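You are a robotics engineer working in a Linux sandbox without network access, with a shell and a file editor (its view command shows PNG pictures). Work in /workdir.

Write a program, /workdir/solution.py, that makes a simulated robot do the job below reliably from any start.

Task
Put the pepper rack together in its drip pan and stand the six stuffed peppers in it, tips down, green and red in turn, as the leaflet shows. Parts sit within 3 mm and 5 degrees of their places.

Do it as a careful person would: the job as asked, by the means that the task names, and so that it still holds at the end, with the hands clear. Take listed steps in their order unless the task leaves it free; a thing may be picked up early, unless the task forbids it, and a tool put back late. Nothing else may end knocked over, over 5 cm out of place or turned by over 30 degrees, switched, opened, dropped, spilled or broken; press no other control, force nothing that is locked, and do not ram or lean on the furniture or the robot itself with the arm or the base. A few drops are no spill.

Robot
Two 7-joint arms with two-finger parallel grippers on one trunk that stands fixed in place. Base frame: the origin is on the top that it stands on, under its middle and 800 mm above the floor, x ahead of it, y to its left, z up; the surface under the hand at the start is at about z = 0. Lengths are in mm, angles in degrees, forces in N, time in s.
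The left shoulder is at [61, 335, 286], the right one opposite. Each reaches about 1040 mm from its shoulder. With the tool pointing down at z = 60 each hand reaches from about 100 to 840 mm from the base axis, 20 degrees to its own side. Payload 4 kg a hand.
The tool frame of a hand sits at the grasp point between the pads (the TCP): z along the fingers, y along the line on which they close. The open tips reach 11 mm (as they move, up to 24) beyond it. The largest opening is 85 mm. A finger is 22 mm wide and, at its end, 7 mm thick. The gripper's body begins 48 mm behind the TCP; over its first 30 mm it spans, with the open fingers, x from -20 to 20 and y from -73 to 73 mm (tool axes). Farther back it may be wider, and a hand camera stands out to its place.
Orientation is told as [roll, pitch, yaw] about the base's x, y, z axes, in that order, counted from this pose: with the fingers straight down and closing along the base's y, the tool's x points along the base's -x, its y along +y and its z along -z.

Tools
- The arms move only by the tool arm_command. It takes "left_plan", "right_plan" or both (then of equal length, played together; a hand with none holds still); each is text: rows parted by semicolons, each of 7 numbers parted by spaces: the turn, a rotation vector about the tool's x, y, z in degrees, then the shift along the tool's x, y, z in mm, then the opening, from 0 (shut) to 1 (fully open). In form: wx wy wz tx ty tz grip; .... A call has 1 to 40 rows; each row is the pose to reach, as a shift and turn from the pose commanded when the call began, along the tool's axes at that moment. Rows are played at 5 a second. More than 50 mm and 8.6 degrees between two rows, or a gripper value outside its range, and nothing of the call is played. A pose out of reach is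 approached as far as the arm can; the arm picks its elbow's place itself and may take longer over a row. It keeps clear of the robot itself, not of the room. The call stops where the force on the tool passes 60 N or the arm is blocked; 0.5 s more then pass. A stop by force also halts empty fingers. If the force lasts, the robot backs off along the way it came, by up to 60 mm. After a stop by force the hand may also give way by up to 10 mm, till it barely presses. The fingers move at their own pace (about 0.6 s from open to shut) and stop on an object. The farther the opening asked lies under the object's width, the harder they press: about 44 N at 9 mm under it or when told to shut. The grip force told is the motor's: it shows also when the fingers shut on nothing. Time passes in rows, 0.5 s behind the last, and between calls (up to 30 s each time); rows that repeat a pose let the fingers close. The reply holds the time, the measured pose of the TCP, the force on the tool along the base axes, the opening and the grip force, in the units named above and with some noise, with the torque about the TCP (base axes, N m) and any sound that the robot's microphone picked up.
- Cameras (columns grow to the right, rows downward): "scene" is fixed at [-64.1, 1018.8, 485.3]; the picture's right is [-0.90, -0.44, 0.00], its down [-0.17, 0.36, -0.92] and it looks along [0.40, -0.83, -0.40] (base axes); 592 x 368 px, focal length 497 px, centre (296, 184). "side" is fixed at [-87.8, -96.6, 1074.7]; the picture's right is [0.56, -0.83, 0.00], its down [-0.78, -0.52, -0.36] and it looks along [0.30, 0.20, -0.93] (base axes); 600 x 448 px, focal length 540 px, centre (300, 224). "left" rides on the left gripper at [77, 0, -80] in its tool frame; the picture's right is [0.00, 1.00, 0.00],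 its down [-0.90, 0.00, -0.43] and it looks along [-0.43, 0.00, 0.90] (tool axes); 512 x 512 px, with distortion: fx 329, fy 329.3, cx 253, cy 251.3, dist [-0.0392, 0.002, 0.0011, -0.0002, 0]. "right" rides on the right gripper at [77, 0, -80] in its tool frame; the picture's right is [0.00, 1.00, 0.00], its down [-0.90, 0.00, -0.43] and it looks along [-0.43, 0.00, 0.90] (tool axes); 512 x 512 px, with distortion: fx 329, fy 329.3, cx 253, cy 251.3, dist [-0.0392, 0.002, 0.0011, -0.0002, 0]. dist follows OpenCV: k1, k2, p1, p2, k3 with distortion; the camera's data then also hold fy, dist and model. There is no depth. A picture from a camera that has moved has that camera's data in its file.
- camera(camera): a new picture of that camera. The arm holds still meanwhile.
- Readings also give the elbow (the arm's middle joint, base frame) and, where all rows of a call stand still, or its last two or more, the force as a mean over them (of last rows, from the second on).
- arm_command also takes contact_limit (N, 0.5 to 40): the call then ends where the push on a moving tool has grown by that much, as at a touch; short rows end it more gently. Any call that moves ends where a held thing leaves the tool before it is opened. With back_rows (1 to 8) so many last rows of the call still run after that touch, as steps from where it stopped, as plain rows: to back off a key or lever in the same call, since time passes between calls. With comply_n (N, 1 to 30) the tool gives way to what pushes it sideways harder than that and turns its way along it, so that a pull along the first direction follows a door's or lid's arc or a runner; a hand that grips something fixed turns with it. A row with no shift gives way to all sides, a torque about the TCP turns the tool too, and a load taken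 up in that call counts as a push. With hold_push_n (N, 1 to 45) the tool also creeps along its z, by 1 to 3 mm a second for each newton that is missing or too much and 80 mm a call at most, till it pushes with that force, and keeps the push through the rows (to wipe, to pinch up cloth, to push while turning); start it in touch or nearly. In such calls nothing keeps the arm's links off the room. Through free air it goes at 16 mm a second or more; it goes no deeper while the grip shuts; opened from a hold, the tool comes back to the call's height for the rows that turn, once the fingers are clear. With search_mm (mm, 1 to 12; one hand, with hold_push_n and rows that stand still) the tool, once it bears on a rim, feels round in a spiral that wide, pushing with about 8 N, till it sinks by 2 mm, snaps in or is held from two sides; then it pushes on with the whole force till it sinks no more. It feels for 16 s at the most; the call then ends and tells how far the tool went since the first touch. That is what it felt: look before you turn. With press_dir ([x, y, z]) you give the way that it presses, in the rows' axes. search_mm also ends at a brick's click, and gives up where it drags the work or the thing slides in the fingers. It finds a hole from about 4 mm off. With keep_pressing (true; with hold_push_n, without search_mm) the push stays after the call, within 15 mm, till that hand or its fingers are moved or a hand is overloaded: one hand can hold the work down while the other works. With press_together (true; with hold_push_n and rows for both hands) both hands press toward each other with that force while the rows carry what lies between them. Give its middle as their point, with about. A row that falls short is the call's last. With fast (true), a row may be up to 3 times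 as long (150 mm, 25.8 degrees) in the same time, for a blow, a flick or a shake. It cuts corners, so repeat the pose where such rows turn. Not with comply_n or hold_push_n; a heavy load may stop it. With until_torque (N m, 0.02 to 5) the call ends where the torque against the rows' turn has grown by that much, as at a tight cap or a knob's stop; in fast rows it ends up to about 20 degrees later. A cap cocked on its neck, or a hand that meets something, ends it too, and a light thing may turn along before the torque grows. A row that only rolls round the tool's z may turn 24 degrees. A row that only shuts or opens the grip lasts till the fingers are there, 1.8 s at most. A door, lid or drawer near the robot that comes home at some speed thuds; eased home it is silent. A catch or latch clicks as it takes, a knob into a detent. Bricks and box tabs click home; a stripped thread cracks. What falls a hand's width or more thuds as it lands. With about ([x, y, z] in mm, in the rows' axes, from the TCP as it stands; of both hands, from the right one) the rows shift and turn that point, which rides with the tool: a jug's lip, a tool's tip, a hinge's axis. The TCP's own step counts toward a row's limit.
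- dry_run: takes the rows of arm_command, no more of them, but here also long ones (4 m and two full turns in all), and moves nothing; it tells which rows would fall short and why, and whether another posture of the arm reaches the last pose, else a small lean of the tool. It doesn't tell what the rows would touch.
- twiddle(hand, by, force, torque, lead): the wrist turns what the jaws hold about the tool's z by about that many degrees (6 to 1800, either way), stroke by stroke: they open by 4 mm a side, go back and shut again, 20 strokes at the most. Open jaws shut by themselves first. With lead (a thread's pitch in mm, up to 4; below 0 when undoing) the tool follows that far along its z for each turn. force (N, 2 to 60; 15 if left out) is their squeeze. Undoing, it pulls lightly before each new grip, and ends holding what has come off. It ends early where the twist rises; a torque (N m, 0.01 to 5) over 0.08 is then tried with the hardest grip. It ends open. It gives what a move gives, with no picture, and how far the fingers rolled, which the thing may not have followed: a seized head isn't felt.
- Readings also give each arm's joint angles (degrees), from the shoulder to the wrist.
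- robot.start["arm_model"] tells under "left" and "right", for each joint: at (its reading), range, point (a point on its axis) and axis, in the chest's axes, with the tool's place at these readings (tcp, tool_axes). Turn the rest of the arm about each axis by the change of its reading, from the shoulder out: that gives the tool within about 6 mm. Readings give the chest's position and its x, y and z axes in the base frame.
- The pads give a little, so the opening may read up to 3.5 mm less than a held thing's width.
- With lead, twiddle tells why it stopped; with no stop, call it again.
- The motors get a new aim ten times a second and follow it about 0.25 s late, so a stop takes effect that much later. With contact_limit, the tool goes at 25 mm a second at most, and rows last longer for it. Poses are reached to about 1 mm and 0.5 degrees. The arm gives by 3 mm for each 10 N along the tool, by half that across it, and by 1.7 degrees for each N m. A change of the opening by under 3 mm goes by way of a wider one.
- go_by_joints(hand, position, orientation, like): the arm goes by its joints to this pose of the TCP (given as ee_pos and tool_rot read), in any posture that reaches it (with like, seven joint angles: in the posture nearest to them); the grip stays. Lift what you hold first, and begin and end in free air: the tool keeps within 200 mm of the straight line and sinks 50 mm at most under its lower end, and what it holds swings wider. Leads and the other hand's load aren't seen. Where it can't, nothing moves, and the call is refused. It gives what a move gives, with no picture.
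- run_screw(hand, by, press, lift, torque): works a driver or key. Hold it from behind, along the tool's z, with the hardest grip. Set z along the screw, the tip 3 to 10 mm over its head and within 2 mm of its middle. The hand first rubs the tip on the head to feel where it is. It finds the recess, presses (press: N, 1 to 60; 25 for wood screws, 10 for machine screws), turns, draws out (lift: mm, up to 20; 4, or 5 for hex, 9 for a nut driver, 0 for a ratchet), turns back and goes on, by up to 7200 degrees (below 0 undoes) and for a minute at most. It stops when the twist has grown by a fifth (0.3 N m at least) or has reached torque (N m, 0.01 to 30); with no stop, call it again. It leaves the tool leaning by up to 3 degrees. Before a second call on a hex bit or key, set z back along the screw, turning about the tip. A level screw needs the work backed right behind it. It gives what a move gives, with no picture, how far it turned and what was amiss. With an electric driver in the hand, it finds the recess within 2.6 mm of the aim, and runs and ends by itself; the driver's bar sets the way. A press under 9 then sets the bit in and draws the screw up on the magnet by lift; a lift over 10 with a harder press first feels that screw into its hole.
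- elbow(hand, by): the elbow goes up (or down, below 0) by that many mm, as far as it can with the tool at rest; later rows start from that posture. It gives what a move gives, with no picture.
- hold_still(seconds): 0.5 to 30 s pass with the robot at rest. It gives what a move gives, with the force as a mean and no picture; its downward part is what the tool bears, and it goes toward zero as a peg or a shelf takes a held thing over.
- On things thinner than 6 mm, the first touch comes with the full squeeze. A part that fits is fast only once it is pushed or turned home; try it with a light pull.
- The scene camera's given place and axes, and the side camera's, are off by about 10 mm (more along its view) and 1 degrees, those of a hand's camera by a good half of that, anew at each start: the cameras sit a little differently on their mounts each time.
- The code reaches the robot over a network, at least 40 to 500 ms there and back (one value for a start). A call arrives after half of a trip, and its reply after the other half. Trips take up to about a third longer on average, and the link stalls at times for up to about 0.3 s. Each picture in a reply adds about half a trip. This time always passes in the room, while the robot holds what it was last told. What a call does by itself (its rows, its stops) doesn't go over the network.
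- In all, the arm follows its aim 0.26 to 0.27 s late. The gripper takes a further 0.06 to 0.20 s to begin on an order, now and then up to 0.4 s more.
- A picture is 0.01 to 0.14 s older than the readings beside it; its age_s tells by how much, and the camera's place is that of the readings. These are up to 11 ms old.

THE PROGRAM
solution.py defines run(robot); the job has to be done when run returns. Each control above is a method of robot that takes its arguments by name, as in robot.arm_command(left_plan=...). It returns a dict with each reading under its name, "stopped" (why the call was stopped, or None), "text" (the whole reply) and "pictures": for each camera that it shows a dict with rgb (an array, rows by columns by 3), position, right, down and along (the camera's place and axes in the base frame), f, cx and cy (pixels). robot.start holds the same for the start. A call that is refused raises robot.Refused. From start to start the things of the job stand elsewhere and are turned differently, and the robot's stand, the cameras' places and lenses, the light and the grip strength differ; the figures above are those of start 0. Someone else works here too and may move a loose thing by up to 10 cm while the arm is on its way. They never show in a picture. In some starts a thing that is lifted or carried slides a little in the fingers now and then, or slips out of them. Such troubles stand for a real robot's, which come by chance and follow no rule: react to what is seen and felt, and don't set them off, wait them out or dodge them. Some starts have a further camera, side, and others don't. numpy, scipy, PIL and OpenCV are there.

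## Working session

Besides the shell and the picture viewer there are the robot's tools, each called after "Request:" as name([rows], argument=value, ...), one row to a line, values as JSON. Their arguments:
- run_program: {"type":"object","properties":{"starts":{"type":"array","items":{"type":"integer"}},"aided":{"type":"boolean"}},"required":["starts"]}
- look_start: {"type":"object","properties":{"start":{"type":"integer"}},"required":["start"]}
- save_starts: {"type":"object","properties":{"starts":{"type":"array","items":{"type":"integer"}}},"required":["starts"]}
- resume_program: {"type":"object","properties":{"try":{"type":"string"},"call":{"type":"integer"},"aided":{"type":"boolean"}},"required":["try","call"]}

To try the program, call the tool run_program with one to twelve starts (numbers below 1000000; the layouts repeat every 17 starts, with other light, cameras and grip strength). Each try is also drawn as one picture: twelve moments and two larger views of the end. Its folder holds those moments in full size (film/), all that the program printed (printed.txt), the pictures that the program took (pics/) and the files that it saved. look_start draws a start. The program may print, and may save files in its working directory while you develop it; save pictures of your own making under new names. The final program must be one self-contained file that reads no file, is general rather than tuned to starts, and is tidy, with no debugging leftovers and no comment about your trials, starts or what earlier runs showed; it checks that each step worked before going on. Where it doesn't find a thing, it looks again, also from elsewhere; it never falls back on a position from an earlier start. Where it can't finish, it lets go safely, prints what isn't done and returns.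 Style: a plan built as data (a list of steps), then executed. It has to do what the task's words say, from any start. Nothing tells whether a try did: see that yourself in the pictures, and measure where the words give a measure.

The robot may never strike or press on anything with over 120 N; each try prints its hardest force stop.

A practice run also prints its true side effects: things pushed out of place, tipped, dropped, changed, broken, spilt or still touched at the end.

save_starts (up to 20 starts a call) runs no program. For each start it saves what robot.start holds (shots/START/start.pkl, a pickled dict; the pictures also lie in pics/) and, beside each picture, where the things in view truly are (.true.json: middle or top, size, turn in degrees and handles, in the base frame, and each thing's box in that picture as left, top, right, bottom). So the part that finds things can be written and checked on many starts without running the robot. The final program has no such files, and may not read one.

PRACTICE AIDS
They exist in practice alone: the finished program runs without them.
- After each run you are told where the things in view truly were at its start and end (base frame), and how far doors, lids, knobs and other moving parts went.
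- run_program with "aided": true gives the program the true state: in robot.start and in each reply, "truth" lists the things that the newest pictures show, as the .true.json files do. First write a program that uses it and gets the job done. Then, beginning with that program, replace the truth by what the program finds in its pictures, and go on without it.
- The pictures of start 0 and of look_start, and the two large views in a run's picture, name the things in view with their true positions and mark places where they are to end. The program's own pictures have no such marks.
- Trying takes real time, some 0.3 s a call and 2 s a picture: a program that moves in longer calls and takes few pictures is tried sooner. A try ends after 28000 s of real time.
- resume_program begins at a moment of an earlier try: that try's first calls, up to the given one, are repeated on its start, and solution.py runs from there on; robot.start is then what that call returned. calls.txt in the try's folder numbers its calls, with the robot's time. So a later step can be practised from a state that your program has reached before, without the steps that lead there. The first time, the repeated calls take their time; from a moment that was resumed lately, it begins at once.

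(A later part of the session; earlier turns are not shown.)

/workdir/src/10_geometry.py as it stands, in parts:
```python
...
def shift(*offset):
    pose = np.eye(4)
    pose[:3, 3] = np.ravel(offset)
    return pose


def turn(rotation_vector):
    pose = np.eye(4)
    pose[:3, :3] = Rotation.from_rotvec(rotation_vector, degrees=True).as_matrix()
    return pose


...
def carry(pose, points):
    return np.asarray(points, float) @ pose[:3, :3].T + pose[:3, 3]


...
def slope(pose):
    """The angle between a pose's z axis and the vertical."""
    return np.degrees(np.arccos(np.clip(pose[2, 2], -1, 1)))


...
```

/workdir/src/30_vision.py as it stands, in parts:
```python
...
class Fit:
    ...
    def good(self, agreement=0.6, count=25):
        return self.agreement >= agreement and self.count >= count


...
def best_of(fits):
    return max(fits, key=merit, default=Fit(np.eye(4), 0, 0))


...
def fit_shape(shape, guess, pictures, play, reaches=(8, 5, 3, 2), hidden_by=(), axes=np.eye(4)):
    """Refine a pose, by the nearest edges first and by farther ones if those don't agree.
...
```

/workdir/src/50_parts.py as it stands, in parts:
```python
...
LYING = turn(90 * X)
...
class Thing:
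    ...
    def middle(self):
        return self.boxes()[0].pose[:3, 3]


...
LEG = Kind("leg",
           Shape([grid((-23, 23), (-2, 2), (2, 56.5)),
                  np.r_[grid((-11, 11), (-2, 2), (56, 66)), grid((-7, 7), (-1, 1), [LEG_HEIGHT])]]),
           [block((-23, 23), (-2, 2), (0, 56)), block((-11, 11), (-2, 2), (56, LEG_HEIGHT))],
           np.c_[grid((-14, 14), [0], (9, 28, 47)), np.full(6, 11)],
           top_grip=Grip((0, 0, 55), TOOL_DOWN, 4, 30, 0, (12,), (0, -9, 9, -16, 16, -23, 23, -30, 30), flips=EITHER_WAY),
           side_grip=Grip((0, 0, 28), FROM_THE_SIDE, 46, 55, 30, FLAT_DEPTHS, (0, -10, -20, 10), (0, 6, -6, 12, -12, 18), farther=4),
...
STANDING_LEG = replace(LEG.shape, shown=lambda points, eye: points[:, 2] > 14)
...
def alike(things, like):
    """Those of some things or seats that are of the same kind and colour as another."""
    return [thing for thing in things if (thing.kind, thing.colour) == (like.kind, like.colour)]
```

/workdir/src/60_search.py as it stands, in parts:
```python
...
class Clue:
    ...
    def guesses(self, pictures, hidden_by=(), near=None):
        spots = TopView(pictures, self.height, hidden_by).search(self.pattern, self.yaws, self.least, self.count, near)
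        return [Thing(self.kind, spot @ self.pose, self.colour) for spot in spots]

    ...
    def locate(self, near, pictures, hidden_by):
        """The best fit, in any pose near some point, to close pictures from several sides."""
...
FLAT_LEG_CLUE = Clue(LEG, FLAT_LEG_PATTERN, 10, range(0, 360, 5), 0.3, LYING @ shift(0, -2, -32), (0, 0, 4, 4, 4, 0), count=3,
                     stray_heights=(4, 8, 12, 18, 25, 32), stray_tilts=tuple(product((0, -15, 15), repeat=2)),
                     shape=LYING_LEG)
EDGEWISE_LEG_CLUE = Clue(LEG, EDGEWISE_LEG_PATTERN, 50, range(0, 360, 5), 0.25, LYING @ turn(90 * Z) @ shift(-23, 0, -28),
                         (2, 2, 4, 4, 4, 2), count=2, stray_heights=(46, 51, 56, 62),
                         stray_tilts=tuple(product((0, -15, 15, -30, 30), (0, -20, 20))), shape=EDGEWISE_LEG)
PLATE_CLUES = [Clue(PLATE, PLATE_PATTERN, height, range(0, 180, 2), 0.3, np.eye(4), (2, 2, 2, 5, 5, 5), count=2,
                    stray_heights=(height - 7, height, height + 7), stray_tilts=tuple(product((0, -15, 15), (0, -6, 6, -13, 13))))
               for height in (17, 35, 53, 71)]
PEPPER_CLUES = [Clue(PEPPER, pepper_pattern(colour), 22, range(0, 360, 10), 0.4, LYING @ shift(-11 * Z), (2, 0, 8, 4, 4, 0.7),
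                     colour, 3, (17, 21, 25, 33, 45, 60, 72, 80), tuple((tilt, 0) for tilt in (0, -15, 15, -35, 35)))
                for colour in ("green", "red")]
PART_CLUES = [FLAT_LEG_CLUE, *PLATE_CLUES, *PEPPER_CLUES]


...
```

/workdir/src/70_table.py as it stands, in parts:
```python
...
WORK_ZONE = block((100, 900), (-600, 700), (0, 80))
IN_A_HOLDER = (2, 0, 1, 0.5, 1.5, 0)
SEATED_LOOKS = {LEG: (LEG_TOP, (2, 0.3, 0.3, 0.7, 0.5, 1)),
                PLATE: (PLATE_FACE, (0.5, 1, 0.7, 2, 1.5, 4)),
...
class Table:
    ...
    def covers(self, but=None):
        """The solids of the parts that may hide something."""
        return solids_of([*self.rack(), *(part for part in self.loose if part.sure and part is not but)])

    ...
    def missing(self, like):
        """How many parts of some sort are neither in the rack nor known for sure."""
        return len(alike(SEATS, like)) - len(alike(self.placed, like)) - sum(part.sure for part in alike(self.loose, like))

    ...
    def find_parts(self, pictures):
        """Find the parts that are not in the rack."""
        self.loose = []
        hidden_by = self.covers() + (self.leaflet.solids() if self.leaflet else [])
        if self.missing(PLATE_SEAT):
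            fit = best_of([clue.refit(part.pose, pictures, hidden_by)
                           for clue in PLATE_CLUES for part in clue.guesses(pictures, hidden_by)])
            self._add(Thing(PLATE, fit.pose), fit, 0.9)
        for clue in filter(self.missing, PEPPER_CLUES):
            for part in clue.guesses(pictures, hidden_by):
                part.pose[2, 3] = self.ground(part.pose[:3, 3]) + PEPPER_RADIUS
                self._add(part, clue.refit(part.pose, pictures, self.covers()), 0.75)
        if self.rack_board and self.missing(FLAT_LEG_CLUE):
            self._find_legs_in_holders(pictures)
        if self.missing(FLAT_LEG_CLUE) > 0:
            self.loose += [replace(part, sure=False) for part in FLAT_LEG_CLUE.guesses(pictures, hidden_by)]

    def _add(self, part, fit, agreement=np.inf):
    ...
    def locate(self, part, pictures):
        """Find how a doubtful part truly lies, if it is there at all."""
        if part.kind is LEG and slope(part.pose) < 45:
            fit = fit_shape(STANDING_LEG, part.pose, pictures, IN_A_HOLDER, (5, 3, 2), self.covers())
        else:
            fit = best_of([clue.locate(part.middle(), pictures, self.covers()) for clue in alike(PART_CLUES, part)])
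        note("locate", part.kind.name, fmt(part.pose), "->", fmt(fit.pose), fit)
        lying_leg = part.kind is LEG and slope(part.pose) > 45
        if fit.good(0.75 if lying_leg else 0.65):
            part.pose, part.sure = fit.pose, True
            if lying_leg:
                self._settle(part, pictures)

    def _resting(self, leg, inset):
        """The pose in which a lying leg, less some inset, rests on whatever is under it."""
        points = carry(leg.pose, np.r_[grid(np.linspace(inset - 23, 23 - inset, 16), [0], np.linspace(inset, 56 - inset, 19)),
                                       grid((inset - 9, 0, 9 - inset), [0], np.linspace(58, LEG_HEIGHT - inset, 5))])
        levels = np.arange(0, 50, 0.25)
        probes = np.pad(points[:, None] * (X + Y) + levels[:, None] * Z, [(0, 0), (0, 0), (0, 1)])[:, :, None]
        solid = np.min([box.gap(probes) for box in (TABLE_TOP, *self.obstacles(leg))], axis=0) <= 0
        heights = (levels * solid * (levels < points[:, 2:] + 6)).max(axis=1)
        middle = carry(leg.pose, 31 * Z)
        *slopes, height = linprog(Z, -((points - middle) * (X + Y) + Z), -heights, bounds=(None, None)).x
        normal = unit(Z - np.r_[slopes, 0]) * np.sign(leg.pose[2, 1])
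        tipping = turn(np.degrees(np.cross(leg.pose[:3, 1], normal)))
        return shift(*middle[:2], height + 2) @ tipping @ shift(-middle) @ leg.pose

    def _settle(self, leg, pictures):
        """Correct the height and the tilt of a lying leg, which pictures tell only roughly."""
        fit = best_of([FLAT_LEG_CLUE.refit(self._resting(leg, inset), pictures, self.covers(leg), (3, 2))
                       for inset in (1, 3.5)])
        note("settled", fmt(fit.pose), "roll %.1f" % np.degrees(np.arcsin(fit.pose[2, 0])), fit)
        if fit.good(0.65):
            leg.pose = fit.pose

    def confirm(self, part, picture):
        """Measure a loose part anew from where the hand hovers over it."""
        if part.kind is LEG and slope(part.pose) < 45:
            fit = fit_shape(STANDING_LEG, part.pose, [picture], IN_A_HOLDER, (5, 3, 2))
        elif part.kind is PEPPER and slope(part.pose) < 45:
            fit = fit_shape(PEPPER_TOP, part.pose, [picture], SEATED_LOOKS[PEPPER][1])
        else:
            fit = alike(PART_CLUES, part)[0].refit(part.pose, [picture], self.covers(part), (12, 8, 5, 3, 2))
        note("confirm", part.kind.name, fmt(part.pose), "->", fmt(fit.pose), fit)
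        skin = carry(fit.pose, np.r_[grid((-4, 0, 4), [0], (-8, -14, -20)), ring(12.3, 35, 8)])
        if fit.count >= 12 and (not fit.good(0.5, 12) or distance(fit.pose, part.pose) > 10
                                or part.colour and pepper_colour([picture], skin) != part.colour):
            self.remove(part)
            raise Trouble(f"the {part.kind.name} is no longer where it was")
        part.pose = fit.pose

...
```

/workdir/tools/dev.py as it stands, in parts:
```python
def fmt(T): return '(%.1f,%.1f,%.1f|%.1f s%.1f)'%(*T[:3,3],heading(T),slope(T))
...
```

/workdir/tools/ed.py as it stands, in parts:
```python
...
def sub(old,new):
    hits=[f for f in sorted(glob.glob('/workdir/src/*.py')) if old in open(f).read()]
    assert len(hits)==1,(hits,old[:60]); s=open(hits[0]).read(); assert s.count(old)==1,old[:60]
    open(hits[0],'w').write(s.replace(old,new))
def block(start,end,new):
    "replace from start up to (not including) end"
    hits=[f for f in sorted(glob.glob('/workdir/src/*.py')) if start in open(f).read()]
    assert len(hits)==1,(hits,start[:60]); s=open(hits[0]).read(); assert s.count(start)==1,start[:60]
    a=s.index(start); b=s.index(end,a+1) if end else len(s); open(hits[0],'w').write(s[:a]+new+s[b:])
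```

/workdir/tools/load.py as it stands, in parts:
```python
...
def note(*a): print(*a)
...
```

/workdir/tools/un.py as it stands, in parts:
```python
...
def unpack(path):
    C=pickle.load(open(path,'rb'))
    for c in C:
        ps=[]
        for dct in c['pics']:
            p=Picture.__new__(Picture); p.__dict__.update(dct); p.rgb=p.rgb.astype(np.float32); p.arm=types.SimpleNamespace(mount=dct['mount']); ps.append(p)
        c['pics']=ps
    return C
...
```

```bash
cd /workdir && for f in build.py ed.py rec.py dev.py drop.py drop_lp.py drop_p.py short.py skew.py tr.sh load.py un.py pairs.py leads.py fits.py moved.py held.py t.py errs.py; do echo "=== $f"; cat tools/$f; done; ls; ls tries 2>/dev/null | tail -30
```

```text
=== build.py
"""build.py [dev tail files...]: concatenate src into solution.py, with an optional dev tail."""
import sys,glob
s=''.join(open(f).read() for f in sorted(glob.glob('/workdir/src/*.py')))
for f in sys.argv[1:]: s+='\n\n'+open(f).read()
open('/workdir/solution.py','w').write(s)
compile(s,'solution.py','exec'); print(len(s.splitlines()),'lines')
=== ed.py
import glob
def sub(old,new):
    hits=[f for f in sorted(glob.glob('/workdir/src/*.py')) if old in open(f).read()]
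    assert len(hits)==1,(hits,old[:60]); s=open(hits[0]).read(); assert s.count(old)==1,old[:60]
    open(hits[0],'w').write(s.replace(old,new))
def block(start,end,new):
    "replace from start up to (not including) end"
    hits=[f for f in sorted(glob.glob('/workdir/src/*.py')) if start in open(f).read()]
    assert len(hits)==1,(hits,start[:60]); s=open(hits[0]).read(); assert s.count(start)==1,start[:60]
    a=s.index(start); b=s.index(end,a+1) if end else len(s); open(hits[0],'w').write(s[:a]+new+s[b:])
=== rec.py
# ---- dev: record calls
import pickle, time, traceback, zlib
np.set_printoptions(precision=1, suppress=True, linewidth=200)
TRACE = []
def note(*a): TRACE.append(' '.join(str(x) for x in a))
class Rec:
    def __init__(s, robot):
        s.r = robot; s.start = robot.start; s.Refused = robot.Refused; s.log = []; s.t = 0
    def __getattr__(s, n):
        f = getattr(s.r, n)
        def g(**k):
            try: r = f(**k)
            except s.Refused as e:
                s.log.append((n, k, str(e))); note('   [%d] REFUSED' % len(s.log), n, e); raise
            s.log.append((n, k, r)); s.t = r.get('time_s', s.t)
            h = k.get('hand') or k.get('camera') or ('left' if 'left_plan' in k else 'right')
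            if n == 'camera': note('   [%d] pic %s' % (len(s.log), h))
            elif n != 'hold_still':
                extra = [(a, b) for a, b in r.items() if not a.startswith(('left_', 'right_', 'chest', 'left joints allow', 'right joints allow')) and a not in ('text', 'pictures', 'stopped', 'time_s', 'truth')]
                note('   [%d] t%.0f %s %s%s' % (len(s.log), s.t, h, 'JOINTS' if n == 'go_by_joints' else 'rows%d' % (k[h + '_plan'].count(';') + 1), ' feel' if 'contact_limit' in k else ''),
                      r[h + '_ee_pos'], r[h + '_tool_rot'], 'w', r[h + '_width'], r[h + '_finger_force'], 'F', r[h + '_ft_force'], (r['stopped'] or '')[:110], extra or '')
            return r
        return g
    def save(s):
        pickle.dump((s.start, s.log), open('log.pkl', 'wb')); open('trace.txt', 'w').write('\n'.join(TRACE) + '\n')
def recorded(fn):
    def run(robot):
        rec = Rec(robot)
        try: fn(rec)
        except Exception: print(traceback.format_exc())
        rec.save()
    return run
=== dev.py
def fmt(T): return '(%.1f,%.1f,%.1f|%.1f s%.1f)'%(*T[:3,3],heading(T),slope(T))
FITS = []
_fit_shape, _look = fit_shape, Arm.look
def _dev_look(self):
    p = _look(self); p.call = len(self.robot.log); return p
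Arm.look = _dev_look
def fit_shape(shape, guess, pictures, play, reaches=(8, 5, 3, 2), hidden_by=(), axes=np.eye(4)):
    f = _fit_shape(shape, guess, pictures, play, reaches, hidden_by, axes)
    name = next((k for k, v in globals().items() if v is shape or getattr(v, 'shape', None) is shape), '?')
    FITS.append(dict(shape=name, guess=guess, calls=[p.call for p in pictures], mounts=[p.arm.mount for p in pictures], play=play, reaches=reaches, hidden_by=list(hidden_by), axes=axes, pose=f.pose, agreement=f.agreement, count=f.count))
    f.index = len(FITS) - 1
    return f
_note = note
def note(*a): _note(*[round(x, 2) if isinstance(x, float) else '%.2f/%d #%d' % (x.agreement, x.count, x.index) if isinstance(x, Fit) else x for x in a])
_run = recorded(run)
def run(robot):
    _run(robot); pickle.dump(FITS, open('fits.pkl', 'wb'))
STATES = []
_travel = Planner.travel
def _dev_travel(self, courses, extra_costs=0.0):
    try: return _travel(self, courses, extra_costs)
    except NoWay:
        note('noway', self.arm.name, len(STATES), 'finite', int(np.isfinite(self.rate(courses)[0] + extra_costs).sum()), 'of', len(courses))
        STATES.append(dict(name=self.arm.name, call=len(self.arm.robot.log), courses=np.array(courses), extra=extra_costs, hand=self.hand, load=self.load, others=self.others,
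                           furniture=[(b.pose, b.half) for b in self.furniture], things=[(b.pose, b.half) for b in self.things]))
        pickle.dump(STATES, open('noway.pkl', 'wb')); raise
Planner.travel = _dev_travel
=== drop.py
# dev: open the fingers in mid-carry now and then
import random
_plain_play = Arm._play
RNG = {}
def _drop_play(self, rows, **options):
    rng = RNG.setdefault(0, random.Random(int(np.asarray(self.robot.start['pictures']['left']['rgb'], int).sum()) + SALT))
    if self.load and not self.other.load and not options and len(rows) > 4 and BUDGET[self.load.kind.name] > 0:
        for k in range(2, len(rows) - 2):
            if rng.random() < RATE[self.load.kind.name]:
                BUDGET[self.load.kind.name] -= 1
                wide = min(self.width + 14, 85)
                seq = [(r, self.opening) for r in rows[:k]] + [(rows[k], wide)] * 3 + [(rows[k], self.opening)] * 3
                plan = "; ".join(" ".join(f"{v:.3f}" for v in (*r, o / 85)) for r, o in seq[:40])
                note('DROP', self.load.kind.name, self.load.colour, self.name, fmt(self.aim @ twist(rows[k]) @ self.load.pose))
                return self._call(self.robot.arm_command, self.aim @ twist(rows[k]), **{f"{self.name}_plan": plan})
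    return _plain_play(self, rows, **options)
Arm._play = _drop_play
=== drop_lp.py
BUDGET = dict(leg=3, plate=2, pepper=0); RATE = dict(leg=0.05, plate=0.07, pepper=0); SALT = 0
=== drop_p.py
BUDGET = dict(leg=0, plate=0, pepper=5); RATE = dict(leg=0, plate=0, pepper=0.025); SALT = 0
=== short.py
PLAN[5:11] = []
=== skew.py
# dev: offset errors when seating legs and the plate
import random
_come, _feel, _jig = Arm.come_down, Arm.feel, Arm.work_in
def _dev_come(self, goal, height):
    rng = random.Random(int(abs(self.pose[0, 3]) * 1000)); a = rng.uniform(0, 6.28)
    self.skew = shift(2.3 * np.cos(a), 2.3 * np.sin(a), 0); note('skew', self.skew[:2, 3])
    _come(self, self.skew @ goal, height)
def _dev_feel(self, *poses, **k):
    s = getattr(self, 'skew', None); self.skew2, self.skew = s, None
    return _feel(self, *([s @ p for p in poses] if s is not None else poses), **k)
def _dev_jig(self, goal, offsets, push):
    return _jig(self, between(np.eye(4), self.skew2, 0.5) @ goal, offsets, push)
Arm.come_down, Arm.feel, Arm.work_in = _dev_come, _dev_feel, _dev_jig
=== tr.sh
#!/bin/bash
# tr.sh RUN [from] [to]: notes only; with a range of calls: everything in it
if [ -z "$2" ]; then grep -v '^   \[' /workdir/runs/$1/trace.txt | cut -c1-170
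else awk -v a=$2 -v b=$3 '/^   \[/{n=substr($1,2)+0} n>=a&&n<=b' /workdir/runs/$1/trace.txt | cut -c1-190 | sed 's/, /,/g'; fi
=== load.py
import glob,pickle,time,json,sys
for f in sorted(glob.glob('/workdir/src/[1-9]*.py')): exec(compile(open(f).read(),f,'exec'))
from PIL import Image
np.set_printoptions(precision=2,suppress=True,linewidth=200)
class Stub:
    def __init__(s,start): s.start=start
def load(d):
    """returns arms, pictures (with .call index), truth"""
    st,log=pickle.load(open(f'/workdir/runs/{d}/log.pkl','rb'))
    rb=Stub(st); L,R=Arm(rb,'left'),Arm(rb,'right'); L.other,R.other=R,L; A={'left':L,'right':R}; P=[]; T={}
    for i,(n,k,r) in enumerate(log):
        if isinstance(r,str): continue
        for t in r.get('truth',[]): T[(t['name'],tuple(t['centre']))]=t
        if n=='camera':
            p=Picture(r['pictures'][k['camera']],A[k['camera']]); p.call=i+1; P.append(p)
        else: L._read(r); R._read(r)
    return A,P,list(T.values())
def draw(p,things,scale=2):
    im=cv2.resize(np.clip(p.rgb,0,255).astype(np.uint8),None,fx=scale,fy=scale,interpolation=cv2.INTER_CUBIC)
    for shape,pose in things:
        cam=inverse(pose)@p.camera; pts,_=shape.outline(p,cam)
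        for u,v in (p.project(pts,cam)+.5)*scale-.5:
            if 0<=u<im.shape[1]-1 and 0<=v<im.shape[0]-1: im[int(round(v)),int(round(u))]=(0,255,255)
    return im
def sheet(ims,cols,out='/workdir/view/a.png'):
    H=max(i.shape[0] for i in ims); W=max(i.shape[1] for i in ims); M=np.zeros((H*((len(ims)+cols-1)//cols),W*cols,3),np.uint8)
    for k,i in enumerate(ims): M[k//cols*H:k//cols*H+i.shape[0],k%cols*W:k%cols*W+i.shape[1]]=i
    Image.fromarray(M).save(out)
def fmt(T): return '(%.1f,%.1f,%.1f|%.1f s%.1f)'%(*T[:3,3],heading(T),slope(T))
def note(*a): print(*a)
class Run:
    def __init__(s,d):
        s.A,P,s.T=load(d); s.P={p.call:p for p in P}; s.F=pickle.load(open(f'/workdir/runs/{d}/fits.pkl','rb'))
    def args(s,i):
        f=s.F[i]; sh=globals()[f['shape']]; sh=getattr(sh,'shape',sh); pics=[s.P[c] for c in f['calls']]
        for p,m in zip(pics,f['mounts']): p.arm.mount=m
        return dict(shape=sh,guess=f['guess'],pictures=pics,play=f['play'],reaches=f['reaches'],hidden_by=f['hidden_by'],axes=f['axes'])
    def refit(s,i,**k): return fit_shape(**{**s.args(i),**k})
    def crops(s,i,pose=None,size=380,full=False,**k):
        a={**s.args(i),**k}; pose=s.F[i]['pose'] if pose is None else pose; out=[]
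        for p in a['pictures']:
            m=Match(p,a['shape'],pose,2,p.free_view(a['hidden_by'])); cam=inverse(pose)@p.camera
            px=p.project(a['shape'].outline(p,cam)[0],cam); good=p.project(carry(pose,m.points))[abs(m.gaps(pose))<1]
            q=np.clip(px,0,511); c=(q.min(0)+q.max(0))/2; h=max(np.ptp(q,axis=0).max()/2+18,40)
            if full: c,h=np.array([255.5,255.5]),256
            k_=size/(2*h); M=np.array([[k_,0,size/2-k_*c[0]],[0,k_,size/2-k_*c[1]]])
            im=cv2.warpAffine(np.clip(p.rgb,0,255).astype(np.uint8),M,(size,size),flags=cv2.INTER_CUBIC)
            mask=p.free_view(a['hidden_by']); vis=mask[q[:,1].astype(int),q[:,0].astype(int)]>0
            for pts,col in((px[~vis],(90,90,255)),(px[vis],(255,0,255)),(good,(0,255,0))):
                for u,v in pts@M[:,:2].T+M[:,2]: cv2.circle(im,(int(round(u)),int(round(v))),1,col,-1)
            cv2.putText(im,'#%d c%d %s'%(i,p.call,p.arm.name[0]),(4,14),0,.5,(255,255,0)); out.append(im)
        return out
def arms_at(d,call):
    st,log=pickle.load(open(f'/workdir/runs/{d}/log.pkl','rb')); rb=Stub(st); L,R=Arm(rb,'left'),Arm(rb,'right'); L.other,R.other=R,L
    for n,k,r in log[:call]:
        if n!='camera' and not isinstance(r,str): L._read(r); R._read(r)
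    L.aim,R.aim=L.pose,R.pose
    return {'left':L,'right':R}
def explain(pl,courses,extra=0,top=2):
    costs,post=pl.rate(courses); costs=costs+extra; print('finite',np.isfinite(costs).sum(),'of',len(costs),'start',pl.arm.joints,'gaps',np.ravel(pl.gaps(pl.arm.joints[None],True)))
    for i in np.argsort(costs)[:top]:
        print(' goal',post[i],'%.1f'%costs[i],fmt(courses[i][0]))
        for route in pl._routes(post[i]):
            path=np.concatenate([route[:1],*[np.linspace(a,b,int(abs(b-a).max()/3)+2)[1:] for a,b in zip(route,route[1:])]])
            w,c=pl.gaps(path,True); print('   ',len(route),pl._clear(path),'wide %.0f@%d close %.0f@%d of %d play %.0f'%(w.min(),w.argmin(),c.min(),c.argmin(),len(w),pl.chain.play(path).min()))
def noway(d,k):
    s=pickle.load(open(f'/workdir/runs/{d}/noway.pkl','rb'))[k]; pl=Planner(arms_at(d,s['call'])[s['name']],[],[])
    pl.hand,pl.load,pl.others=s['hand'],s['load'],s['others']; pl.furniture=[Box(*b) for b in s['furniture']]; pl.things=[Box(*b) for b in s['things']]
    return pl,s['courses'],s['extra']
class Stop(BaseException): pass
class Replayer:
    class Refused(Exception): pass
    def __init__(s,d,upto): s.start,s.all=pickle.load(open(f'/workdir/runs/{d}/log.pkl','rb')); s.log=[]; s.upto=upto
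    def __getattr__(s,n):
        def g(**k):
            i=len(s.log)
            if i>=min(s.upto,len(s.all)): raise Stop()
            m,a,r=s.all[i]
            if m!=n or set(a)!=set(k) or a.get('camera')!=k.get('camera'): print('replay differs at',i+1,m,n); raise Stop()
            s.log.append(r)
            if isinstance(r,str): raise s.Refused(r)
            return r
        return g
def replay(d,upto,own=True,quiet=True):
    """namespace and job of a run's program (own: as it was then) just before call upto+1"""
    import types
    src=open(f'/workdir/runs/{d}/solution.py').read().split('# ---- dev')[0] if own else ''.join(open(f).read() for f in sorted(glob.glob('/workdir/src/*.py')))
    mod=types.ModuleType('rp'); sys.modules['rp']=mod; ns=mod.__dict__; exec(compile(src,'rp','exec'),ns); ns['fmt']=fmt; ns['note']=(lambda *a:0) if quiet else note
    jobs=[]; init=ns['Job'].__init__
    def new(s,r): init(s,r); jobs.append(s)
    ns['Job'].__init__=new
    try: ns['run'](Replayer(d,upto))
    except Stop: pass
    return mod,jobs[0]
=== un.py
exec(open('/workdir/tools/load.py').read())
import types
def unpack(path):
    C=pickle.load(open(path,'rb'))
    for c in C:
        ps=[]
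        for dct in c['pics']:
            p=Picture.__new__(Picture); p.__dict__.update(dct); p.rgb=p.rgb.astype(np.float32); p.arm=types.SimpleNamespace(mount=dct['mount']); ps.append(p)
        c['pics']=ps
    return C
def table_of(c):
    t=Table(); tr=c['fix']; P=lambda n:place(*tr[n]['centre'][:2],0,tr[n]['yaw'])
    t.pan=Thing(PAN,P('drip pan')); t.rack_board=Thing(RACK_BOARD,P('rack board')); t.pepper_board=Thing(PEPPER_BOARD,P('pepper board'))
    if t.rack_board.pose[0,1]<0: t.rack_board.pose=t.rack_board.pose@HALF_TURN
    return t
=== pairs.py
"""collect close pairs of leg leads"""
exec(open('/workdir/tools/load.py').read())
def pack(p): return p.__dict__|{'arm':None,'mount':p.arm.mount,'rgb':p.rgb.astype(np.float16)}
out=[]
for d in sys.argv[2:]:
    r=Run(d); st,log=pickle.load(open(f'/workdir/runs/{d}/log.pkl','rb')); seen=set(); tr={x['name']:x for x in r.T}
    for i,f in enumerate(r.F):
        if 'LEG' in f['shape'] and len(f['calls'])==2 and tuple(f['play'])!=IN_HAND_PLAY and f['shape']!='LEG_TOP' and tuple(f['calls']) not in seen:
            seen.add(tuple(f['calls'])); a=r.args(i); p=a['pictures'][0]
            ts={tuple(t['centre']):t for call in f['calls'] for t in log[call-1][2].get('truth',[]) if 'rack leg' in t['name']}
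            ray=p.camera@turn(5*X); near=ray[:3,3]+ray[:3,2]*(ray[2,3]-10)/-ray[2,2]
            out.append(dict(d=d,calls=f['calls'],shape=f['shape'],near=near,truth=list(ts.values()),hidden=a['hidden_by'],fix={k:tr[k] for k in('drip pan','rack board','pepper board')},pics=[pack(p) for p in a['pictures']]))
pickle.dump(out,open(sys.argv[1],'wb')); print(len(out))
=== leads.py
"""collect surveys with lying legs"""
exec(open('/workdir/tools/load.py').read())
import os,types
def pack(p): return p.__dict__|{'arm':None,'mount':p.arm.mount,'rgb':p.rgb.astype(np.float16)}
out=[]
for d in sys.argv[1:]:
    r=Run(d); st,log=pickle.load(open(f'/workdir/runs/{d}/log.pkl','rb')); seen=set()
    for i,f in enumerate(r.F):
        if f['shape']=='LEG' and len(f['calls'])==3 and tuple(f['calls']) not in seen:
            seen.add(tuple(f['calls'])); a=r.args(i)
            ts={tuple(t['centre']):t for call in f['calls'] for t in log[call-1][2].get('truth',[]) if 'rack leg' in t['name'] and t['tilt']>45}
            out.append(dict(d=d,calls=f['calls'],truth=list(ts.values()),hidden=a['hidden_by'],pics=[pack(p) for p in a['pictures']]))
pickle.dump(out,open('/workdir/view/leads.pkl','wb')); print(len(out))
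=== fits.py
"""fits.py RUN [full] i j k ...: overlays of recorded fits"""
exec(open('/workdir/tools/load.py').read())
r=Run(sys.argv[1]); full='full' in sys.argv
ims=[im for i in sys.argv[2:] if i!='full' for im in r.crops(int(i),full=full,size=500 if full else 380)]
sheet(ims,min(len(ims),3 if full else 4))
=== moved.py
"""moved.py RUN name...: when the true places of named things changed"""
import pickle,sys
st,log=pickle.load(open(f'/workdir/runs/{sys.argv[1]}/log.pkl','rb'))
for name in sys.argv[2:]:
    last=None
    for i,(n,k,r) in enumerate(log):
        if isinstance(r,str) or n!='camera': continue
        ts=[(t['centre'],t['yaw'],t['tilt']) for t in r.get('truth',[]) if name in t['name']]
        new=[t for t in ts if last is None or t not in last]
        if new: print(name,i+1,new); last=(last or [])+new
=== held.py
"""held.py RUN name: true centre of the named thing nearest to a hand, in the tool frame, at each picture"""
exec(open('/workdir/tools/load.py').read())
st,log=pickle.load(open(f'/workdir/runs/{sys.argv[1]}/log.pkl','rb')); rb=Stub(st); L,R=Arm(rb,'left'),Arm(rb,'right')
for i,(n,k,r) in enumerate(log):
    if isinstance(r,str): continue
    if n!='camera': L._read(r); R._read(r); continue
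    for t in r.get('truth',[]):
        for a in (L,R):
            if sys.argv[2] in t['name'] and np.linalg.norm(a.pose[:3,3]-t['centre'])<70 and a.width<60: print(i+1,a.name,t['name'],t['centre'],t['yaw'],t['tilt'],t['foot_top_z'],'tcp',a.pose[:3,3],'in tool',carry(inverse(a.pose),t['centre']))
=== t.py
exec(open('tools/load.py').read())
for kind in (LEG,PEPPER):
    g,t=kind.side_grip,kind.top_grip
    for lean in g.leans:
        print(kind.name,lean,[round(min(float(gap_between(moved_balls(g.tool(g.depths[0],lean,o),hand_balls(g.opening)),moved_balls(t.tool(t.depths[0],flip=f),hand_balls(t.opening)))) for f in (0,180)),1) for o in g.offsets])
r=Run('018_start41')
for i in (21,22,48,49,68,69,131,132,164,165,208,209,253,254,50,82,107,145,146,222,223,267,268):
    f=r.F[i]; q=r.refit(i,shape=STANDING_LEG); print(i,f['shape'],'%.2f/%d -> %.2f/%d'%(f['agreement'],f['count'],q.agreement,q.count),fmt(q.pose))
=== errs.py
"""errs.py RUN a b: commanded pose by dead reckoning of rows versus the reading"""
exec(open('/workdir/tools/load.py').read())
def errs(d):
    st,log=pickle.load(open(f'/workdir/runs/{d}/log.pkl','rb')); rb=Stub(st); A={n:Arm(rb,n) for n in('left','right')}; cmd={n:A[n].pose for n in A}; out=[]
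    for i,(n,k,r) in enumerate(log):
        if n=='camera' or isinstance(r,str): continue
        for a in A.values(): a._read(r)
        h=k.get('hand') or ('left' if 'left_plan' in k else 'right' if 'right_plan' in k else None)
        if n=='arm_command':
            rows=np.array([x.split() for x in k[h+'_plan'].split(';')],float); t=cmd[h]@twist(rows[-1,:6]); move=t[:3,3]-cmd[h][:3,3]; cmd[h]=A[h].pose if r['stopped'] else t
            out.append((i+1,h,len(rows),'feel' if 'contact_limit' in k else '',bool(r['stopped']),move,A[h].pose[:3,3]-t[:3,3],untwist(A[h].pose@inverse(t))[:3],A[h].joints))
        elif n=='go_by_joints': cmd[h]=A[h].pose
        elif n=='hold_still': pass
    return out
if __name__=='__main__':
    for o in errs(sys.argv[1]):
        if int(sys.argv[2])<=o[0]<=int(sys.argv[3]): print(*o[:5],*[np.round(x,1) for x in o[5:8]],o[8].round())
pics
runs
shots
solution.py
src
src_bak_2005
src_bak_2216
start0
tools
view
```

```bash
cd /workdir && ls view runs | head -150; cat > /tmp/a.py <<'E'
exec(open('/workdir/tools/un.py').read())
C=unpack('/workdir/view/pairs.pkl')
for k,c in enumerate(C):
    ts=[t for t in c['truth'] if np.hypot(*(np.array(t['centre'][:2])-c['near'][:2]))<70]
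    print(k,c['d'],c['calls'],c['shape'],c['near'][:2],[(t['centre'],t['yaw'],t['tilt'],t['foot_top_z']) for t in ts])
E
python3 /tmp/a.py
```

```text
runs:
002_start0
004_start0
005_start0
006_start0
007_start0
007_start4
008_start24
008_start25
008_start27
008_start29
008_start30
008_start31
009_start0
010_start0
010_start3
011_start0
011_start3
012_start0
012_start24
012_start3
012_start4
013_start40
013_start41
013_start42
013_start43
013_start44
013_start45
013_start46
013_start47
014_start41
015_start41
016_start24
016_start41
016_start44
016_start46
016_start47
017_start41
017_start44
017_start48
017_start49
017_start50
017_start51
018_start41
018_start49
018_start50
018_start51
018_start52
018_start53
019_start41
019_start54
019_start55
019_start56
019_start57
019_start58
020_start59
020_start60
020_start61
020_start62
020_start63
020_start64

view:
a.png
b.png
b_0_scene.png
b_0_side.png
b_3_scene.png
b_3_side.png
b_5_scene.png
b_5_side.png
b_8_scene.png
b_8_side.png
inhand.pkl
leads.pkl
p16.png
p17.png
p18.png
p3.png
p4.png
p5.png
p6.png
p7.png
pairs.pkl
scene0.png
scene1.png
side0.png
side1.png
x0.npy
0 018_start41 [36, 38] LEG [225.52 363.94] [([243.0, 353.0, 44.0], -85.0, 0, [8.0, 80.0])]
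1 018_start41 [40, 42] LEG [387.99 295.63] []
2 018_start41 [46, 48] LEG [514.39  32.06] []
3 018_start41 [78, 80] LEG [223.87 364.67] [([243.0, 353.0, 44.0], -85.0, 0, [8.0, 80.0])]
4 018_start41 [99, 101] LEG [169.39 339.91] [([164.0, 337.0, 6.0], -175.0, 98, [-1.0, 13.0])]
5 018_start41 [121, 123] LEG [217.52 466.95] []
6 018_start41 [125, 127] LEG [221.66 344.56] [([158.0, 338.0, 6.0], -175.0, 97, [-1.0, 13.0])]
7 018_start41 [129, 131] LEG [168.32 347.73] [([158.0, 338.0, 6.0], -175.0, 97, [-1.0, 13.0])]
8 018_start41 [141, 143] LEG [216.66 463.55] []
9 018_start41 [145, 147] LEG [230.91 334.84] []
10 018_start41 [149, 151] LEG [166.76 343.62] [([158.0, 338.0, 6.0], -175.0, 97, [-1.0, 13.0])]
11 019_start57 [34, 36] LEG [288.4  450.04] [([285.0, 438.0, 19.0], -113.0, 75, [8.0, 30.0]), ([239.0, 424.0, 44.0], -88.0, 0, [8.0, 80.0])]
12 019_start57 [56, 58] STANDING_LEG [225.56 531.9 ] []
13 019_start57 [61, 63] LEG [281.45 449.81] [([285.0, 439.0, 19.0], -113.0, 75, [8.0, 30.0]), ([239.0, 424.0, 44.0], -89.0, 0, [8.0, 80.0])]
14 019_start57 [65, 67] LEG [212.81 527.22] []
15 019_start57 [69, 71] LEG [340.52 357.26] []
16 019_start57 [90, 92] STANDING_LEG [228.16 431.65] [([280.0, 444.0, 18.0], -109.0, 76, [8.0, 29.0]), ([238.0, 424.0, 44.0], -88.0, 0, [8.0, 80.0])]
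17 019_start57 [94, 96] LEG [276.84 455.39] [([280.0, 444.0, 18.0], -109.0, 76, [8.0, 29.0]), ([238.0, 424.0, 44.0], -88.0, 0, [8.0, 80.0])]
18 020_start59 [34, 36] LEG [ 393.48 -408.47] []
19 020_start59 [38, 40] LEG [ 438.28 -227.62] []
20 020_start59 [42, 44] LEG [ 286.71 -328.68] []
21 020_start59 [63, 65] LEG [517.54 209.89] [([514.0, 200.0, 2.0], 60.0, 90, [0.0, 4.0]), ([493.0, 147.0, 23.0], -136.0, 90, [0.0, 46.0])]
22 020_start59 [67, 69] LEG [297.63 313.81] []
23 020_start59 [71, 73] LEG [462.77 240.73] [([514.0, 200.0, 2.0], 60.0, 90, [0.0, 4.0])]
24 020_start59 [93, 95] STANDING_LEG [325.08 426.28] []
25 020_start59 [97, 99] LEG [503.51 173.  ] [([517.0, 210.0, 2.0], 178.0, 90, [0.0, 4.0]), ([509.0, 166.0, 5.0], -97.0, 93, [-1.0, 10.0])]
26 020_start59 [101, 103] LEG [ 244.78 -432.61] []
27 020_start59 [105, 107] LEG [ 434.62 -227.28] []
28 020_start59 [127, 129] LEG [469.8  197.97] [([515.0, 208.0, 2.0], 106.0, 90, [0.0, 4.0]), ([476.0, 202.0, 8.0], -94.0, 85, [0.0, 17.0])]
29 020_start59 [131, 133] LEG [513.85 216.96] [([515.0, 208.0, 2.0], 106.0, 90, [0.0, 4.0]), ([476.0, 202.0, 8.0], -94.0, 85, [0.0, 17.0])]
30 020_start59 [153, 155] LEG [472.44 186.76] [([515.0, 208.0, 2.0], 123.0, 90, [0.0, 4.0]), ([478.0, 192.0, 7.0], -96.0, 86, [0.0, 15.0])]
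31 020_start59 [157, 159] LEG [516.38 216.72] [([515.0, 208.0, 2.0], 123.0, 90, [0.0, 4.0]), ([478.0, 192.0, 7.0], -96.0, 86, [0.0, 15.0])]
32 020_start59 [214, 216] LEG [514.85 225.52] [([514.0, 216.0, 2.0], 83.0, 90, [0.0, 4.0])]
33 020_start59 [237, 239] LEG [521.09 220.9 ] [([520.0, 212.0, 2.0], 90.0, 90, [0.0, 4.0])]
34 020_start59 [254, 256] LEG [ 562.81 -162.73] [([554.0, -159.0, 2.0], -27.0, 90, [0.0, 4.0])]
35 020_start59 [276, 278] STANDING_LEG [318.73 424.34] []
36 020_start59 [280, 282] LEG [ 407.38 -397.26] []
37 020_start59 [284, 286] LEG [ 562.13 -164.56] [([555.0, -165.0, 2.0], 1.0, 90, [0.0, 4.0])]
38 020_start59 [305, 307] LEG [ 563.51 -158.16] [([555.0, -159.0, 2.0], -1.0, 90, [0.0, 4.0])]
39 020_start59 [353, 355] STANDING_LEG [339.38 414.95] []
40 020_start59 [357, 359] STANDING_LEG [313.03 310.91] []
41 020_start59 [361, 363] LEG [ 287.56 -407.63] []
42 020_start59 [365, 367] LEG [478.3  476.91] []
43 020_start59 [377, 379] STANDING_LEG [318.79 305.63] []
44 020_start59 [381, 383] LEG [ 289.44 -414.51] []
45 020_start59 [385, 387] LEG [340.99 416.96] []
46 020_start59 [400, 402] STANDING_LEG [324.58 328.56] []
47 020_start59 [404, 406] LEG [306.01 421.91] []
48 020_start59 [408, 410] LEG [289.31 252.58] []
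49 020_start59 [412, 414] LEG [478.14 725.58] []
50 020_start59 [424, 426] LEG [  92.83 -602.77] []
51 020_start59 [428, 430] LEG [  94.32 -674.72] []
52 020_start59 [432, 434] LEG [299.62 321.19] []
53 020_start60 [37, 39] LEG [ 300.93 -392.92] []
54 020_start60 [41, 43] LEG [381.84 212.12] [([384.0, 205.0, 2.0], -116.0, 90, [0.0, 4.0])]
55 020_start60 [62, 64] LEG [381.46 215.41] [([384.0, 205.0, 2.0], -120.0, 90, [0.0, 4.0])]
56 020_start60 [68, 70] LEG [439.86 256.77] [([449.0, 250.0, 2.0], 121.0, 90, [0.0, 4.0])]
57 020_start60 [90, 92] LEG [391.61 210.3 ] [([449.0, 250.0, 2.0], 121.0, 90, [0.0, 4.0]), ([393.0, 202.0, 2.0], -114.0, 90, [0.0, 4.0])]
58 020_start60 [94, 96] LEG [442.67 252.02] [([449.0, 250.0, 2.0], 121.0, 90, [0.0, 4.0])]
59 020_start60 [116, 118] STANDING_LEG [212.6  469.57] []
60 020_start60 [120, 122] LEG [446.07 254.43] [([449.0, 250.0, 2.0], 121.0, 90, [0.0, 4.0]), ([403.0, 200.0, 2.0], -113.0, 90, [0.0, 4.0])]
61 020_start60 [124, 126] LEG [403.75 206.79] [([449.0, 250.0, 2.0], 121.0, 90, [0.0, 4.0]), ([403.0, 200.0, 2.0], -113.0, 90, [0.0, 4.0])]
62 020_start60 [147, 149] STANDING_LEG [238.04 471.16] []
63 020_start60 [151, 154] LEG [414.83 200.97] [([451.0, 251.0, 2.0], 123.0, 90, [0.0, 4.0]), ([409.0, 198.0, 2.0], -112.0, 90, [0.0, 4.0])]
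64 020_start60 [156, 158] LEG [448.36 260.26] [([451.0, 251.0, 2.0], 123.0, 90, [0.0, 4.0])]
65 020_start60 [178, 180] STANDING_LEG [236.38 470.14] []
66 020_start60 [182, 184] LEG [452.22 254.61] [([451.0, 251.0, 2.0], 123.0, 90, [0.0, 4.0])]
67 020_start60 [186, 188] LEG [404.66 208.79] [([451.0, 251.0, 2.0], 123.0, 90, [0.0, 4.0]), ([404.0, 201.0, 2.0], -113.0, 90, [0.0, 4.0])]
68 020_start60 [208, 210] STANDING_LEG [261.92 368.35] []
69 020_start60 [212, 214] LEG [406.43 209.72] [([451.0, 251.0, 2.0], 123.0, 90, [0.0, 4.0]), ([398.0, 204.0, 2.0], -111.0, 90, [0.0, 4.0])]
70 020_start60 [216, 218] LEG [443.31 258.3 ] [([451.0, 251.0, 2.0], 123.0, 90, [0.0, 4.0])]
71 020_start60 [238, 240] LEG [453.69 268.85] [([458.0, 256.0, 2.0], 96.0, 90, [0.0, 4.0])]
72 020_start60 [242, 244] LEG [ 288.78 -394.72] []
73 020_start60 [246, 248] LEG [403.64 207.85] [([398.0, 204.0, 2.0], -111.0, 90, [0.0, 4.0])]
```

```bash
cd /workdir && cat > /tmp/a.py <<'E'
exec(open('/workdir/tools/un.py').read())
C=unpack('/workdir/view/pairs.pkl')
for k,c in enumerate(C):
    ts=[t for t in c['truth'] if np.hypot(*(np.array(t['centre'][:2])-c['near'][:2]))<70]
    t0=time.time()
    f=EDGEWISE_LEG_CLUE.locate(c['near'],c['pics'],c['hidden'])
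    if f.count:
        g=fit_shape(LEG.shape,f.pose,c['pics'],(2,2,2,1,1,1),(3,2),c['hidden'])
        print(k,'%.2f/%d'%(f.agreement,f.count),'full %.2f/%d'%(g.agreement,g.count),carry(f.pose,36*Z).round(),'slope %.0f'%slope(f.pose),[(t['centre'],t['tilt']) for t in ts],'%.1fs'%(time.time()-t0))
E
python3 /tmp/a.py | sort -k2 -r | head -24
```

```text
21 0.84/121 full 0.67/126 [485. 159.  24.] slope 90 [([514.0, 200.0, 2.0], 90), ([493.0, 147.0, 23.0], 90)] 1.8s
68 0.81/86 full 0.69/80 [253. 373.   1.] slope 99 [] 1.8s
56 0.78/101 full 0.55/101 [404. 296.  23.] slope 86 [([449.0, 250.0, 2.0], 90)] 2.1s
12 0.74/96 full 0.54/115 [249. 531.  18.] slope 89 [] 1.7s
54 0.72/99 full 0.82/92 [389. 290.  23.] slope 100 [([384.0, 205.0, 2.0], 90)] 1.9s
2 0.72/103 full 0.53/127 [498.  57.  29.] slope 91 [] 2.1s
65 0.72/101 full 0.53/118 [233. 478.  29.] slope 87 [] 1.7s
55 0.72/100 full 0.35/104 [382. 286.  24.] slope 89 [([384.0, 205.0, 2.0], 90)] 2.0s
39 0.71/95 full 0.61/110 [326. 427.  22.] slope 91 [] 2.1s
62 0.71/101 full 0.60/119 [230. 479.  29.] slope 90 [] 1.7s
24 0.70/96 full 0.56/108 [340. 423.  18.] slope 88 [] 2.0s
43 0.68/100 full 0.56/111 [336. 324.  25.] slope 92 [] 2.1s
17 0.67/99 full 0.62/117 [254. 530.  16.] slope 89 [([280.0, 444.0, 18.0], 76), ([238.0, 424.0, 44.0], 0)] 1.9s
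40 0.67/97 full 0.54/116 [333. 326.  18.] slope 93 [] 1.8s
46 0.67/96 full 0.58/104 [326. 322.  24.] slope 91 [] 1.9s
6 0.67/93 full 0.57/102 [243. 357.  11.] slope 92 [([158.0, 338.0, 6.0], 97)] 2.0s
47 0.67/110 full 0.66/117 [325. 424.  22.] slope 90 [] 2.0s
35 0.66/96 full 0.64/109 [342. 422.  19.] slope 88 [] 1.9s
45 0.66/109 full 0.49/125 [345. 424.  22.] slope 92 [] 1.6s
14 0.64/109 full 0.68/115 [231. 529.  22.] slope 92 [] 2.2s
57 0.63/93 full 0.61/95 [388. 306.  -3.] slope 101 [([449.0, 250.0, 2.0], 90), ([393.0, 202.0, 2.0], 90)] 2.0s
48 0.61/113 full 0.62/127 [335. 320.  17.] slope 87 [] 2.1s
31 0.61/100 full 0.52/96 [580. 255.  31.] slope 87 [([515.0, 208.0, 2.0], 90), ([478.0, 192.0, 7.0], 86)] 1.8s
20 0.60/35 full 0.48/52 [ 271. -381.   37.] slope 105 [] 1.6s
```

```bash
cd /workdir && cat > /tmp/e.py <<'E'
exec(open('tools/ed.py').read())
sub('''EDGEWISE_LEG_PATTERN, 50, range(0, 360, 5), 0.25, LYING @ turn(90 * Z) @ shift(-23, 0, -28),
                         (2, 2, 4, 4, 4, 2), count=2,''','''EDGEWISE_LEG_PATTERN, 50, range(0, 360, 5), 0.5, LYING @ turn(90 * Z) @ shift(-23, 0, -28),
                         (2, 2, 4, 4, 4, 2), count=4,''')
sub('''PART_CLUES = [FLAT_LEG_CLUE, *PLATE_CLUES, *PEPPER_CLUES]
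''','''

def clues_to(part):
    """The clues that suit a part as it lies."""
    if part.kind is LEG:
        return [EDGEWISE_LEG_CLUE if abs(part.pose[2, 0]) > 0.6 else FLAT_LEG_CLUE]
    return alike(PLATE_CLUES + PEPPER_CLUES, part)
''')
sub('''        if self.missing(FLAT_LEG_CLUE) > 0:
            self.loose += [replace(part, sure=False) for part in FLAT_LEG_CLUE.guesses(pictures, hidden_by)]
''','''        for clue in filter(self.missing, (FLAT_LEG_CLUE, EDGEWISE_LEG_CLUE)):
            self.loose += [replace(part, sure=False) for part in clue.guesses(pictures, hidden_by + self.covers())]
''')
block('''        if part.kind is LEG and slope(part.pose) < 45:
            fit = fit_shape(STANDING_LEG, part.pose, pictures, IN_A_HOLDER''','''    def _resting''','''        if part.kind is LEG and slope(part.pose) < 45:
            fit = best_of([fit_shape(STANDING_LEG, part.pose @ jam, pictures, IN_A_SLOT, (5, 3, 2), self.covers()) for jam in JAMS])
        else:
            fit = best_of([clue.locate(part.middle(), pictures, self.covers()) for clue in clues_to(part)])
        note("locate", part.kind.name, fmt(part.pose), "->", fmt(fit.pose), fit)
        if fit.good(0.8, 50) if part.kind is LEG and slope(part.pose) > 45 else fit.good(0.65):
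            part.pose, part.sure = fit.pose, True
            if part.kind is LEG and abs(part.pose[2, 1]) > 0.7:
                self._settle(part, pictures)

''')
sub('''fit_shape(STANDING_LEG, part.pose, [picture], IN_A_HOLDER, (5, 3, 2))''','''fit_shape(STANDING_LEG, part.pose, [picture], IN_A_SLOT, (5, 3, 2))''')
sub('''alike(PART_CLUES, part)[0].refit''','''clues_to(part)[0].refit''')
sub('''IN_A_HOLDER = (2, 0, 1, 0.5, 1.5, 0)
''','''IN_A_SLOT = (2, 0, 1, 0.5, 1.5, 0)
JAMS = [np.eye(4)]
''')
sub('(0, -9, 9, -16, 16, -23, 23, -30, 30), flips','(0, -9, 9, -16, 16, -23, 23, -30, 30, -42, 42), flips')
E
python3 /tmp/e.py; grep -n "missing" src/*.py; tools/tr.sh 020_start59 | tail -60 | cut -c1-150
```

```text
src/70_table.py:72:    def missing(self, like):
src/70_table.py:110:        if self.missing(PLATE_SEAT):
src/70_table.py:114:        for clue in filter(self.missing, PEPPER_CLUES):
src/70_table.py:118:        if self.rack_board and self.missing(FLAT_LEG_CLUE):
src/70_table.py:120:        for clue in filter(self.missing, (FLAT_LEG_CLUE, EDGEWISE_LEG_CLUE)):
src/80_job.py:137:            if not part.sure and self.table.missing(seat) > 0:
found red pepper (286.2,-331.2,24.5|-87.8 s90.2) 0.94/31 #717
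found red pepper (397.7,-251.7,24.2|-87.9 s89.3) 0.79/68 #718
found red pepper (288.6,-406.3,24.4|-87.3 s90.3) 0.91/32 #719
holder False 0.24/17 #720
holder False 0.50/16 #721
found  leg (318.1,-415.9,8.0|-94.6 s90.0) 0.64/39 #726
found  leg (369.9,413.8,8.0|-91.2 s90.0) 0.56/55 #722
found  leg (736.3,201.1,8.0|-90.0 s90.0) 0.62/32 #724
confirm pan (505.5,50.6,0.0|158.2 s0.0) -> (504.9,51.0,0.0|158.3 s0.0) 0.96/205 #730
measure plate (0.6,3.2,1.6|-0.1 s0.5) 0.13/341 #731
measure leg (0.2,-0.0,0.1|0.1 s0.1) 0.97/31 #732
measure leg (0.1,-0.1,0.2|0.0 s1.8) 0.19/31 #733
== stand leg 2 in its socket
locate leg (320.7,317.6,8.0|-4.1 s0.0) -> (320.9,317.1,8.0|-4.7 s0.5) 0.23/48 #734
locate leg (318.1,-415.9,8.0|-94.6 s90.0) -> (219.9,-438.3,6.4|92.1 s90.2) 0.65/92 #741
locate leg (369.9,413.8,8.0|-91.2 s90.0) -> (301.5,415.2,1.0|91.3 s83.2) 0.65/134 #748
!! no  leg is in sight
found  plate (434.8,359.2,27.2|85.5 s0.3) 0.94/264 #764
found green pepper (403.4,-400.9,24.5|-87.7 s90.2) 0.93/30 #770
found green pepper (399.4,-326.1,24.8|-88.0 s90.9) 0.84/38 #771
found green pepper (281.7,-255.4,24.7|-88.2 s90.8) 0.94/35 #772
found red pepper (285.3,-330.3,24.5|-87.8 s90.5) 0.96/28 #773
found red pepper (288.0,-405.0,24.5|-88.0 s90.4) 0.93/27 #774
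found red pepper (397.4,-251.4,25.1|-87.3 s90.6) 0.88/66 #775
holder False 0.40/15 #776
holder False 0.50/8 #777
found  leg (278.7,422.1,8.0|85.8 s90.0) 0.65/37 #780
found  leg (288.7,223.0,8.0|175.6 s90.0) 0.53/58 #784
found  leg (503.6,719.5,8.0|-100.4 s90.0) 0.58/33 #778
confirm pan (505.0,50.3,0.0|158.3 s0.0) -> (504.6,50.8,0.0|158.3 s0.0) 0.97/202 #786
measure plate (-0.0,-2.2,-0.3|0.5 s0.1) 0.08/334 #787
measure leg (0.0,0.1,0.1|0.1 s0.3) 0.97/31 #788
measure leg (0.0,-0.1,0.2|0.0 s1.5) 0.17/29 #789
== stand leg 2 in its socket
locate leg (321.5,317.1,8.0|-4.2 s0.0) -> (321.6,316.4,8.0|-3.6 s0.4) 0.46/46 #790
locate leg (278.7,422.1,8.0|85.8 s90.0) -> (277.0,423.2,7.0|81.7 s95.9) 0.60/137 #792
locate leg (288.7,223.0,8.0|175.6 s90.0) -> (277.0,320.3,24.9|99.8 s108.0) 0.56/137 #808
locate leg (503.6,719.5,8.0|-100.4 s90.0) -> (516.8,680.0,23.4|-89.5 s91.7) 0.42/154 #819
!! no  leg is in sight
found  plate (435.2,359.1,28.0|85.6 s2.3) 0.78/287 #830
found green pepper (404.0,-400.6,24.4|-88.2 s89.6) 0.77/31 #838
found green pepper (282.5,-255.4,25.3|-87.5 s90.7) 0.87/67 #839
found green pepper (400.0,-326.2,24.9|-87.2 s90.0) 0.74/57 #840
found red pepper (288.6,-404.7,24.4|-88.0 s90.0) 0.93/30 #841
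found red pepper (285.3,-329.9,24.7|-87.9 s90.3) 0.87/52 #842
found red pepper (397.7,-251.1,25.1|-87.8 s89.6) 0.79/70 #843
holder False 0.33/15 #844
holder False 0.15/34 #845
found  leg (93.7,-629.7,8.0|179.0 s90.0) 0.64/33 #850
found  leg (94.2,-701.8,8.0|-179.7 s90.0) 0.61/31 #849
found  leg (270.4,320.3,8.0|85.9 s90.0) 0.51/71 #846
confirm pan (505.3,50.1,0.0|158.4 s0.0) -> (504.7,50.3,0.0|158.3 s0.0) 0.97/204 #854
measure plate (0.6,-2.4,-0.6|0.5 s0.1) 0.10/338 #855
measure leg (0.1,0.0,0.1|0.1 s0.3) 0.97/32 #856
measure leg (0.0,-0.1,0.2|0.0 s1.8) 0.14/29 #857
== stand leg 2 in its socket
locate leg (93.7,-629.7,8.0|179.0 s90.0) -> (87.6,-636.6,-1.0|179.7 s90.3) 0.50/138 #864
locate leg (94.2,-701.8,8.0|-179.7 s90.0) -> (82.3,-707.4,7.7|-178.2 s92.6) 0.61/131 #879
locate leg (270.4,320.3,8.0|85.9 s90.0) -> (357.1,316.9,5.1|-93.2 s92.0) 0.56/140 #890
!! no  leg is in sight
```

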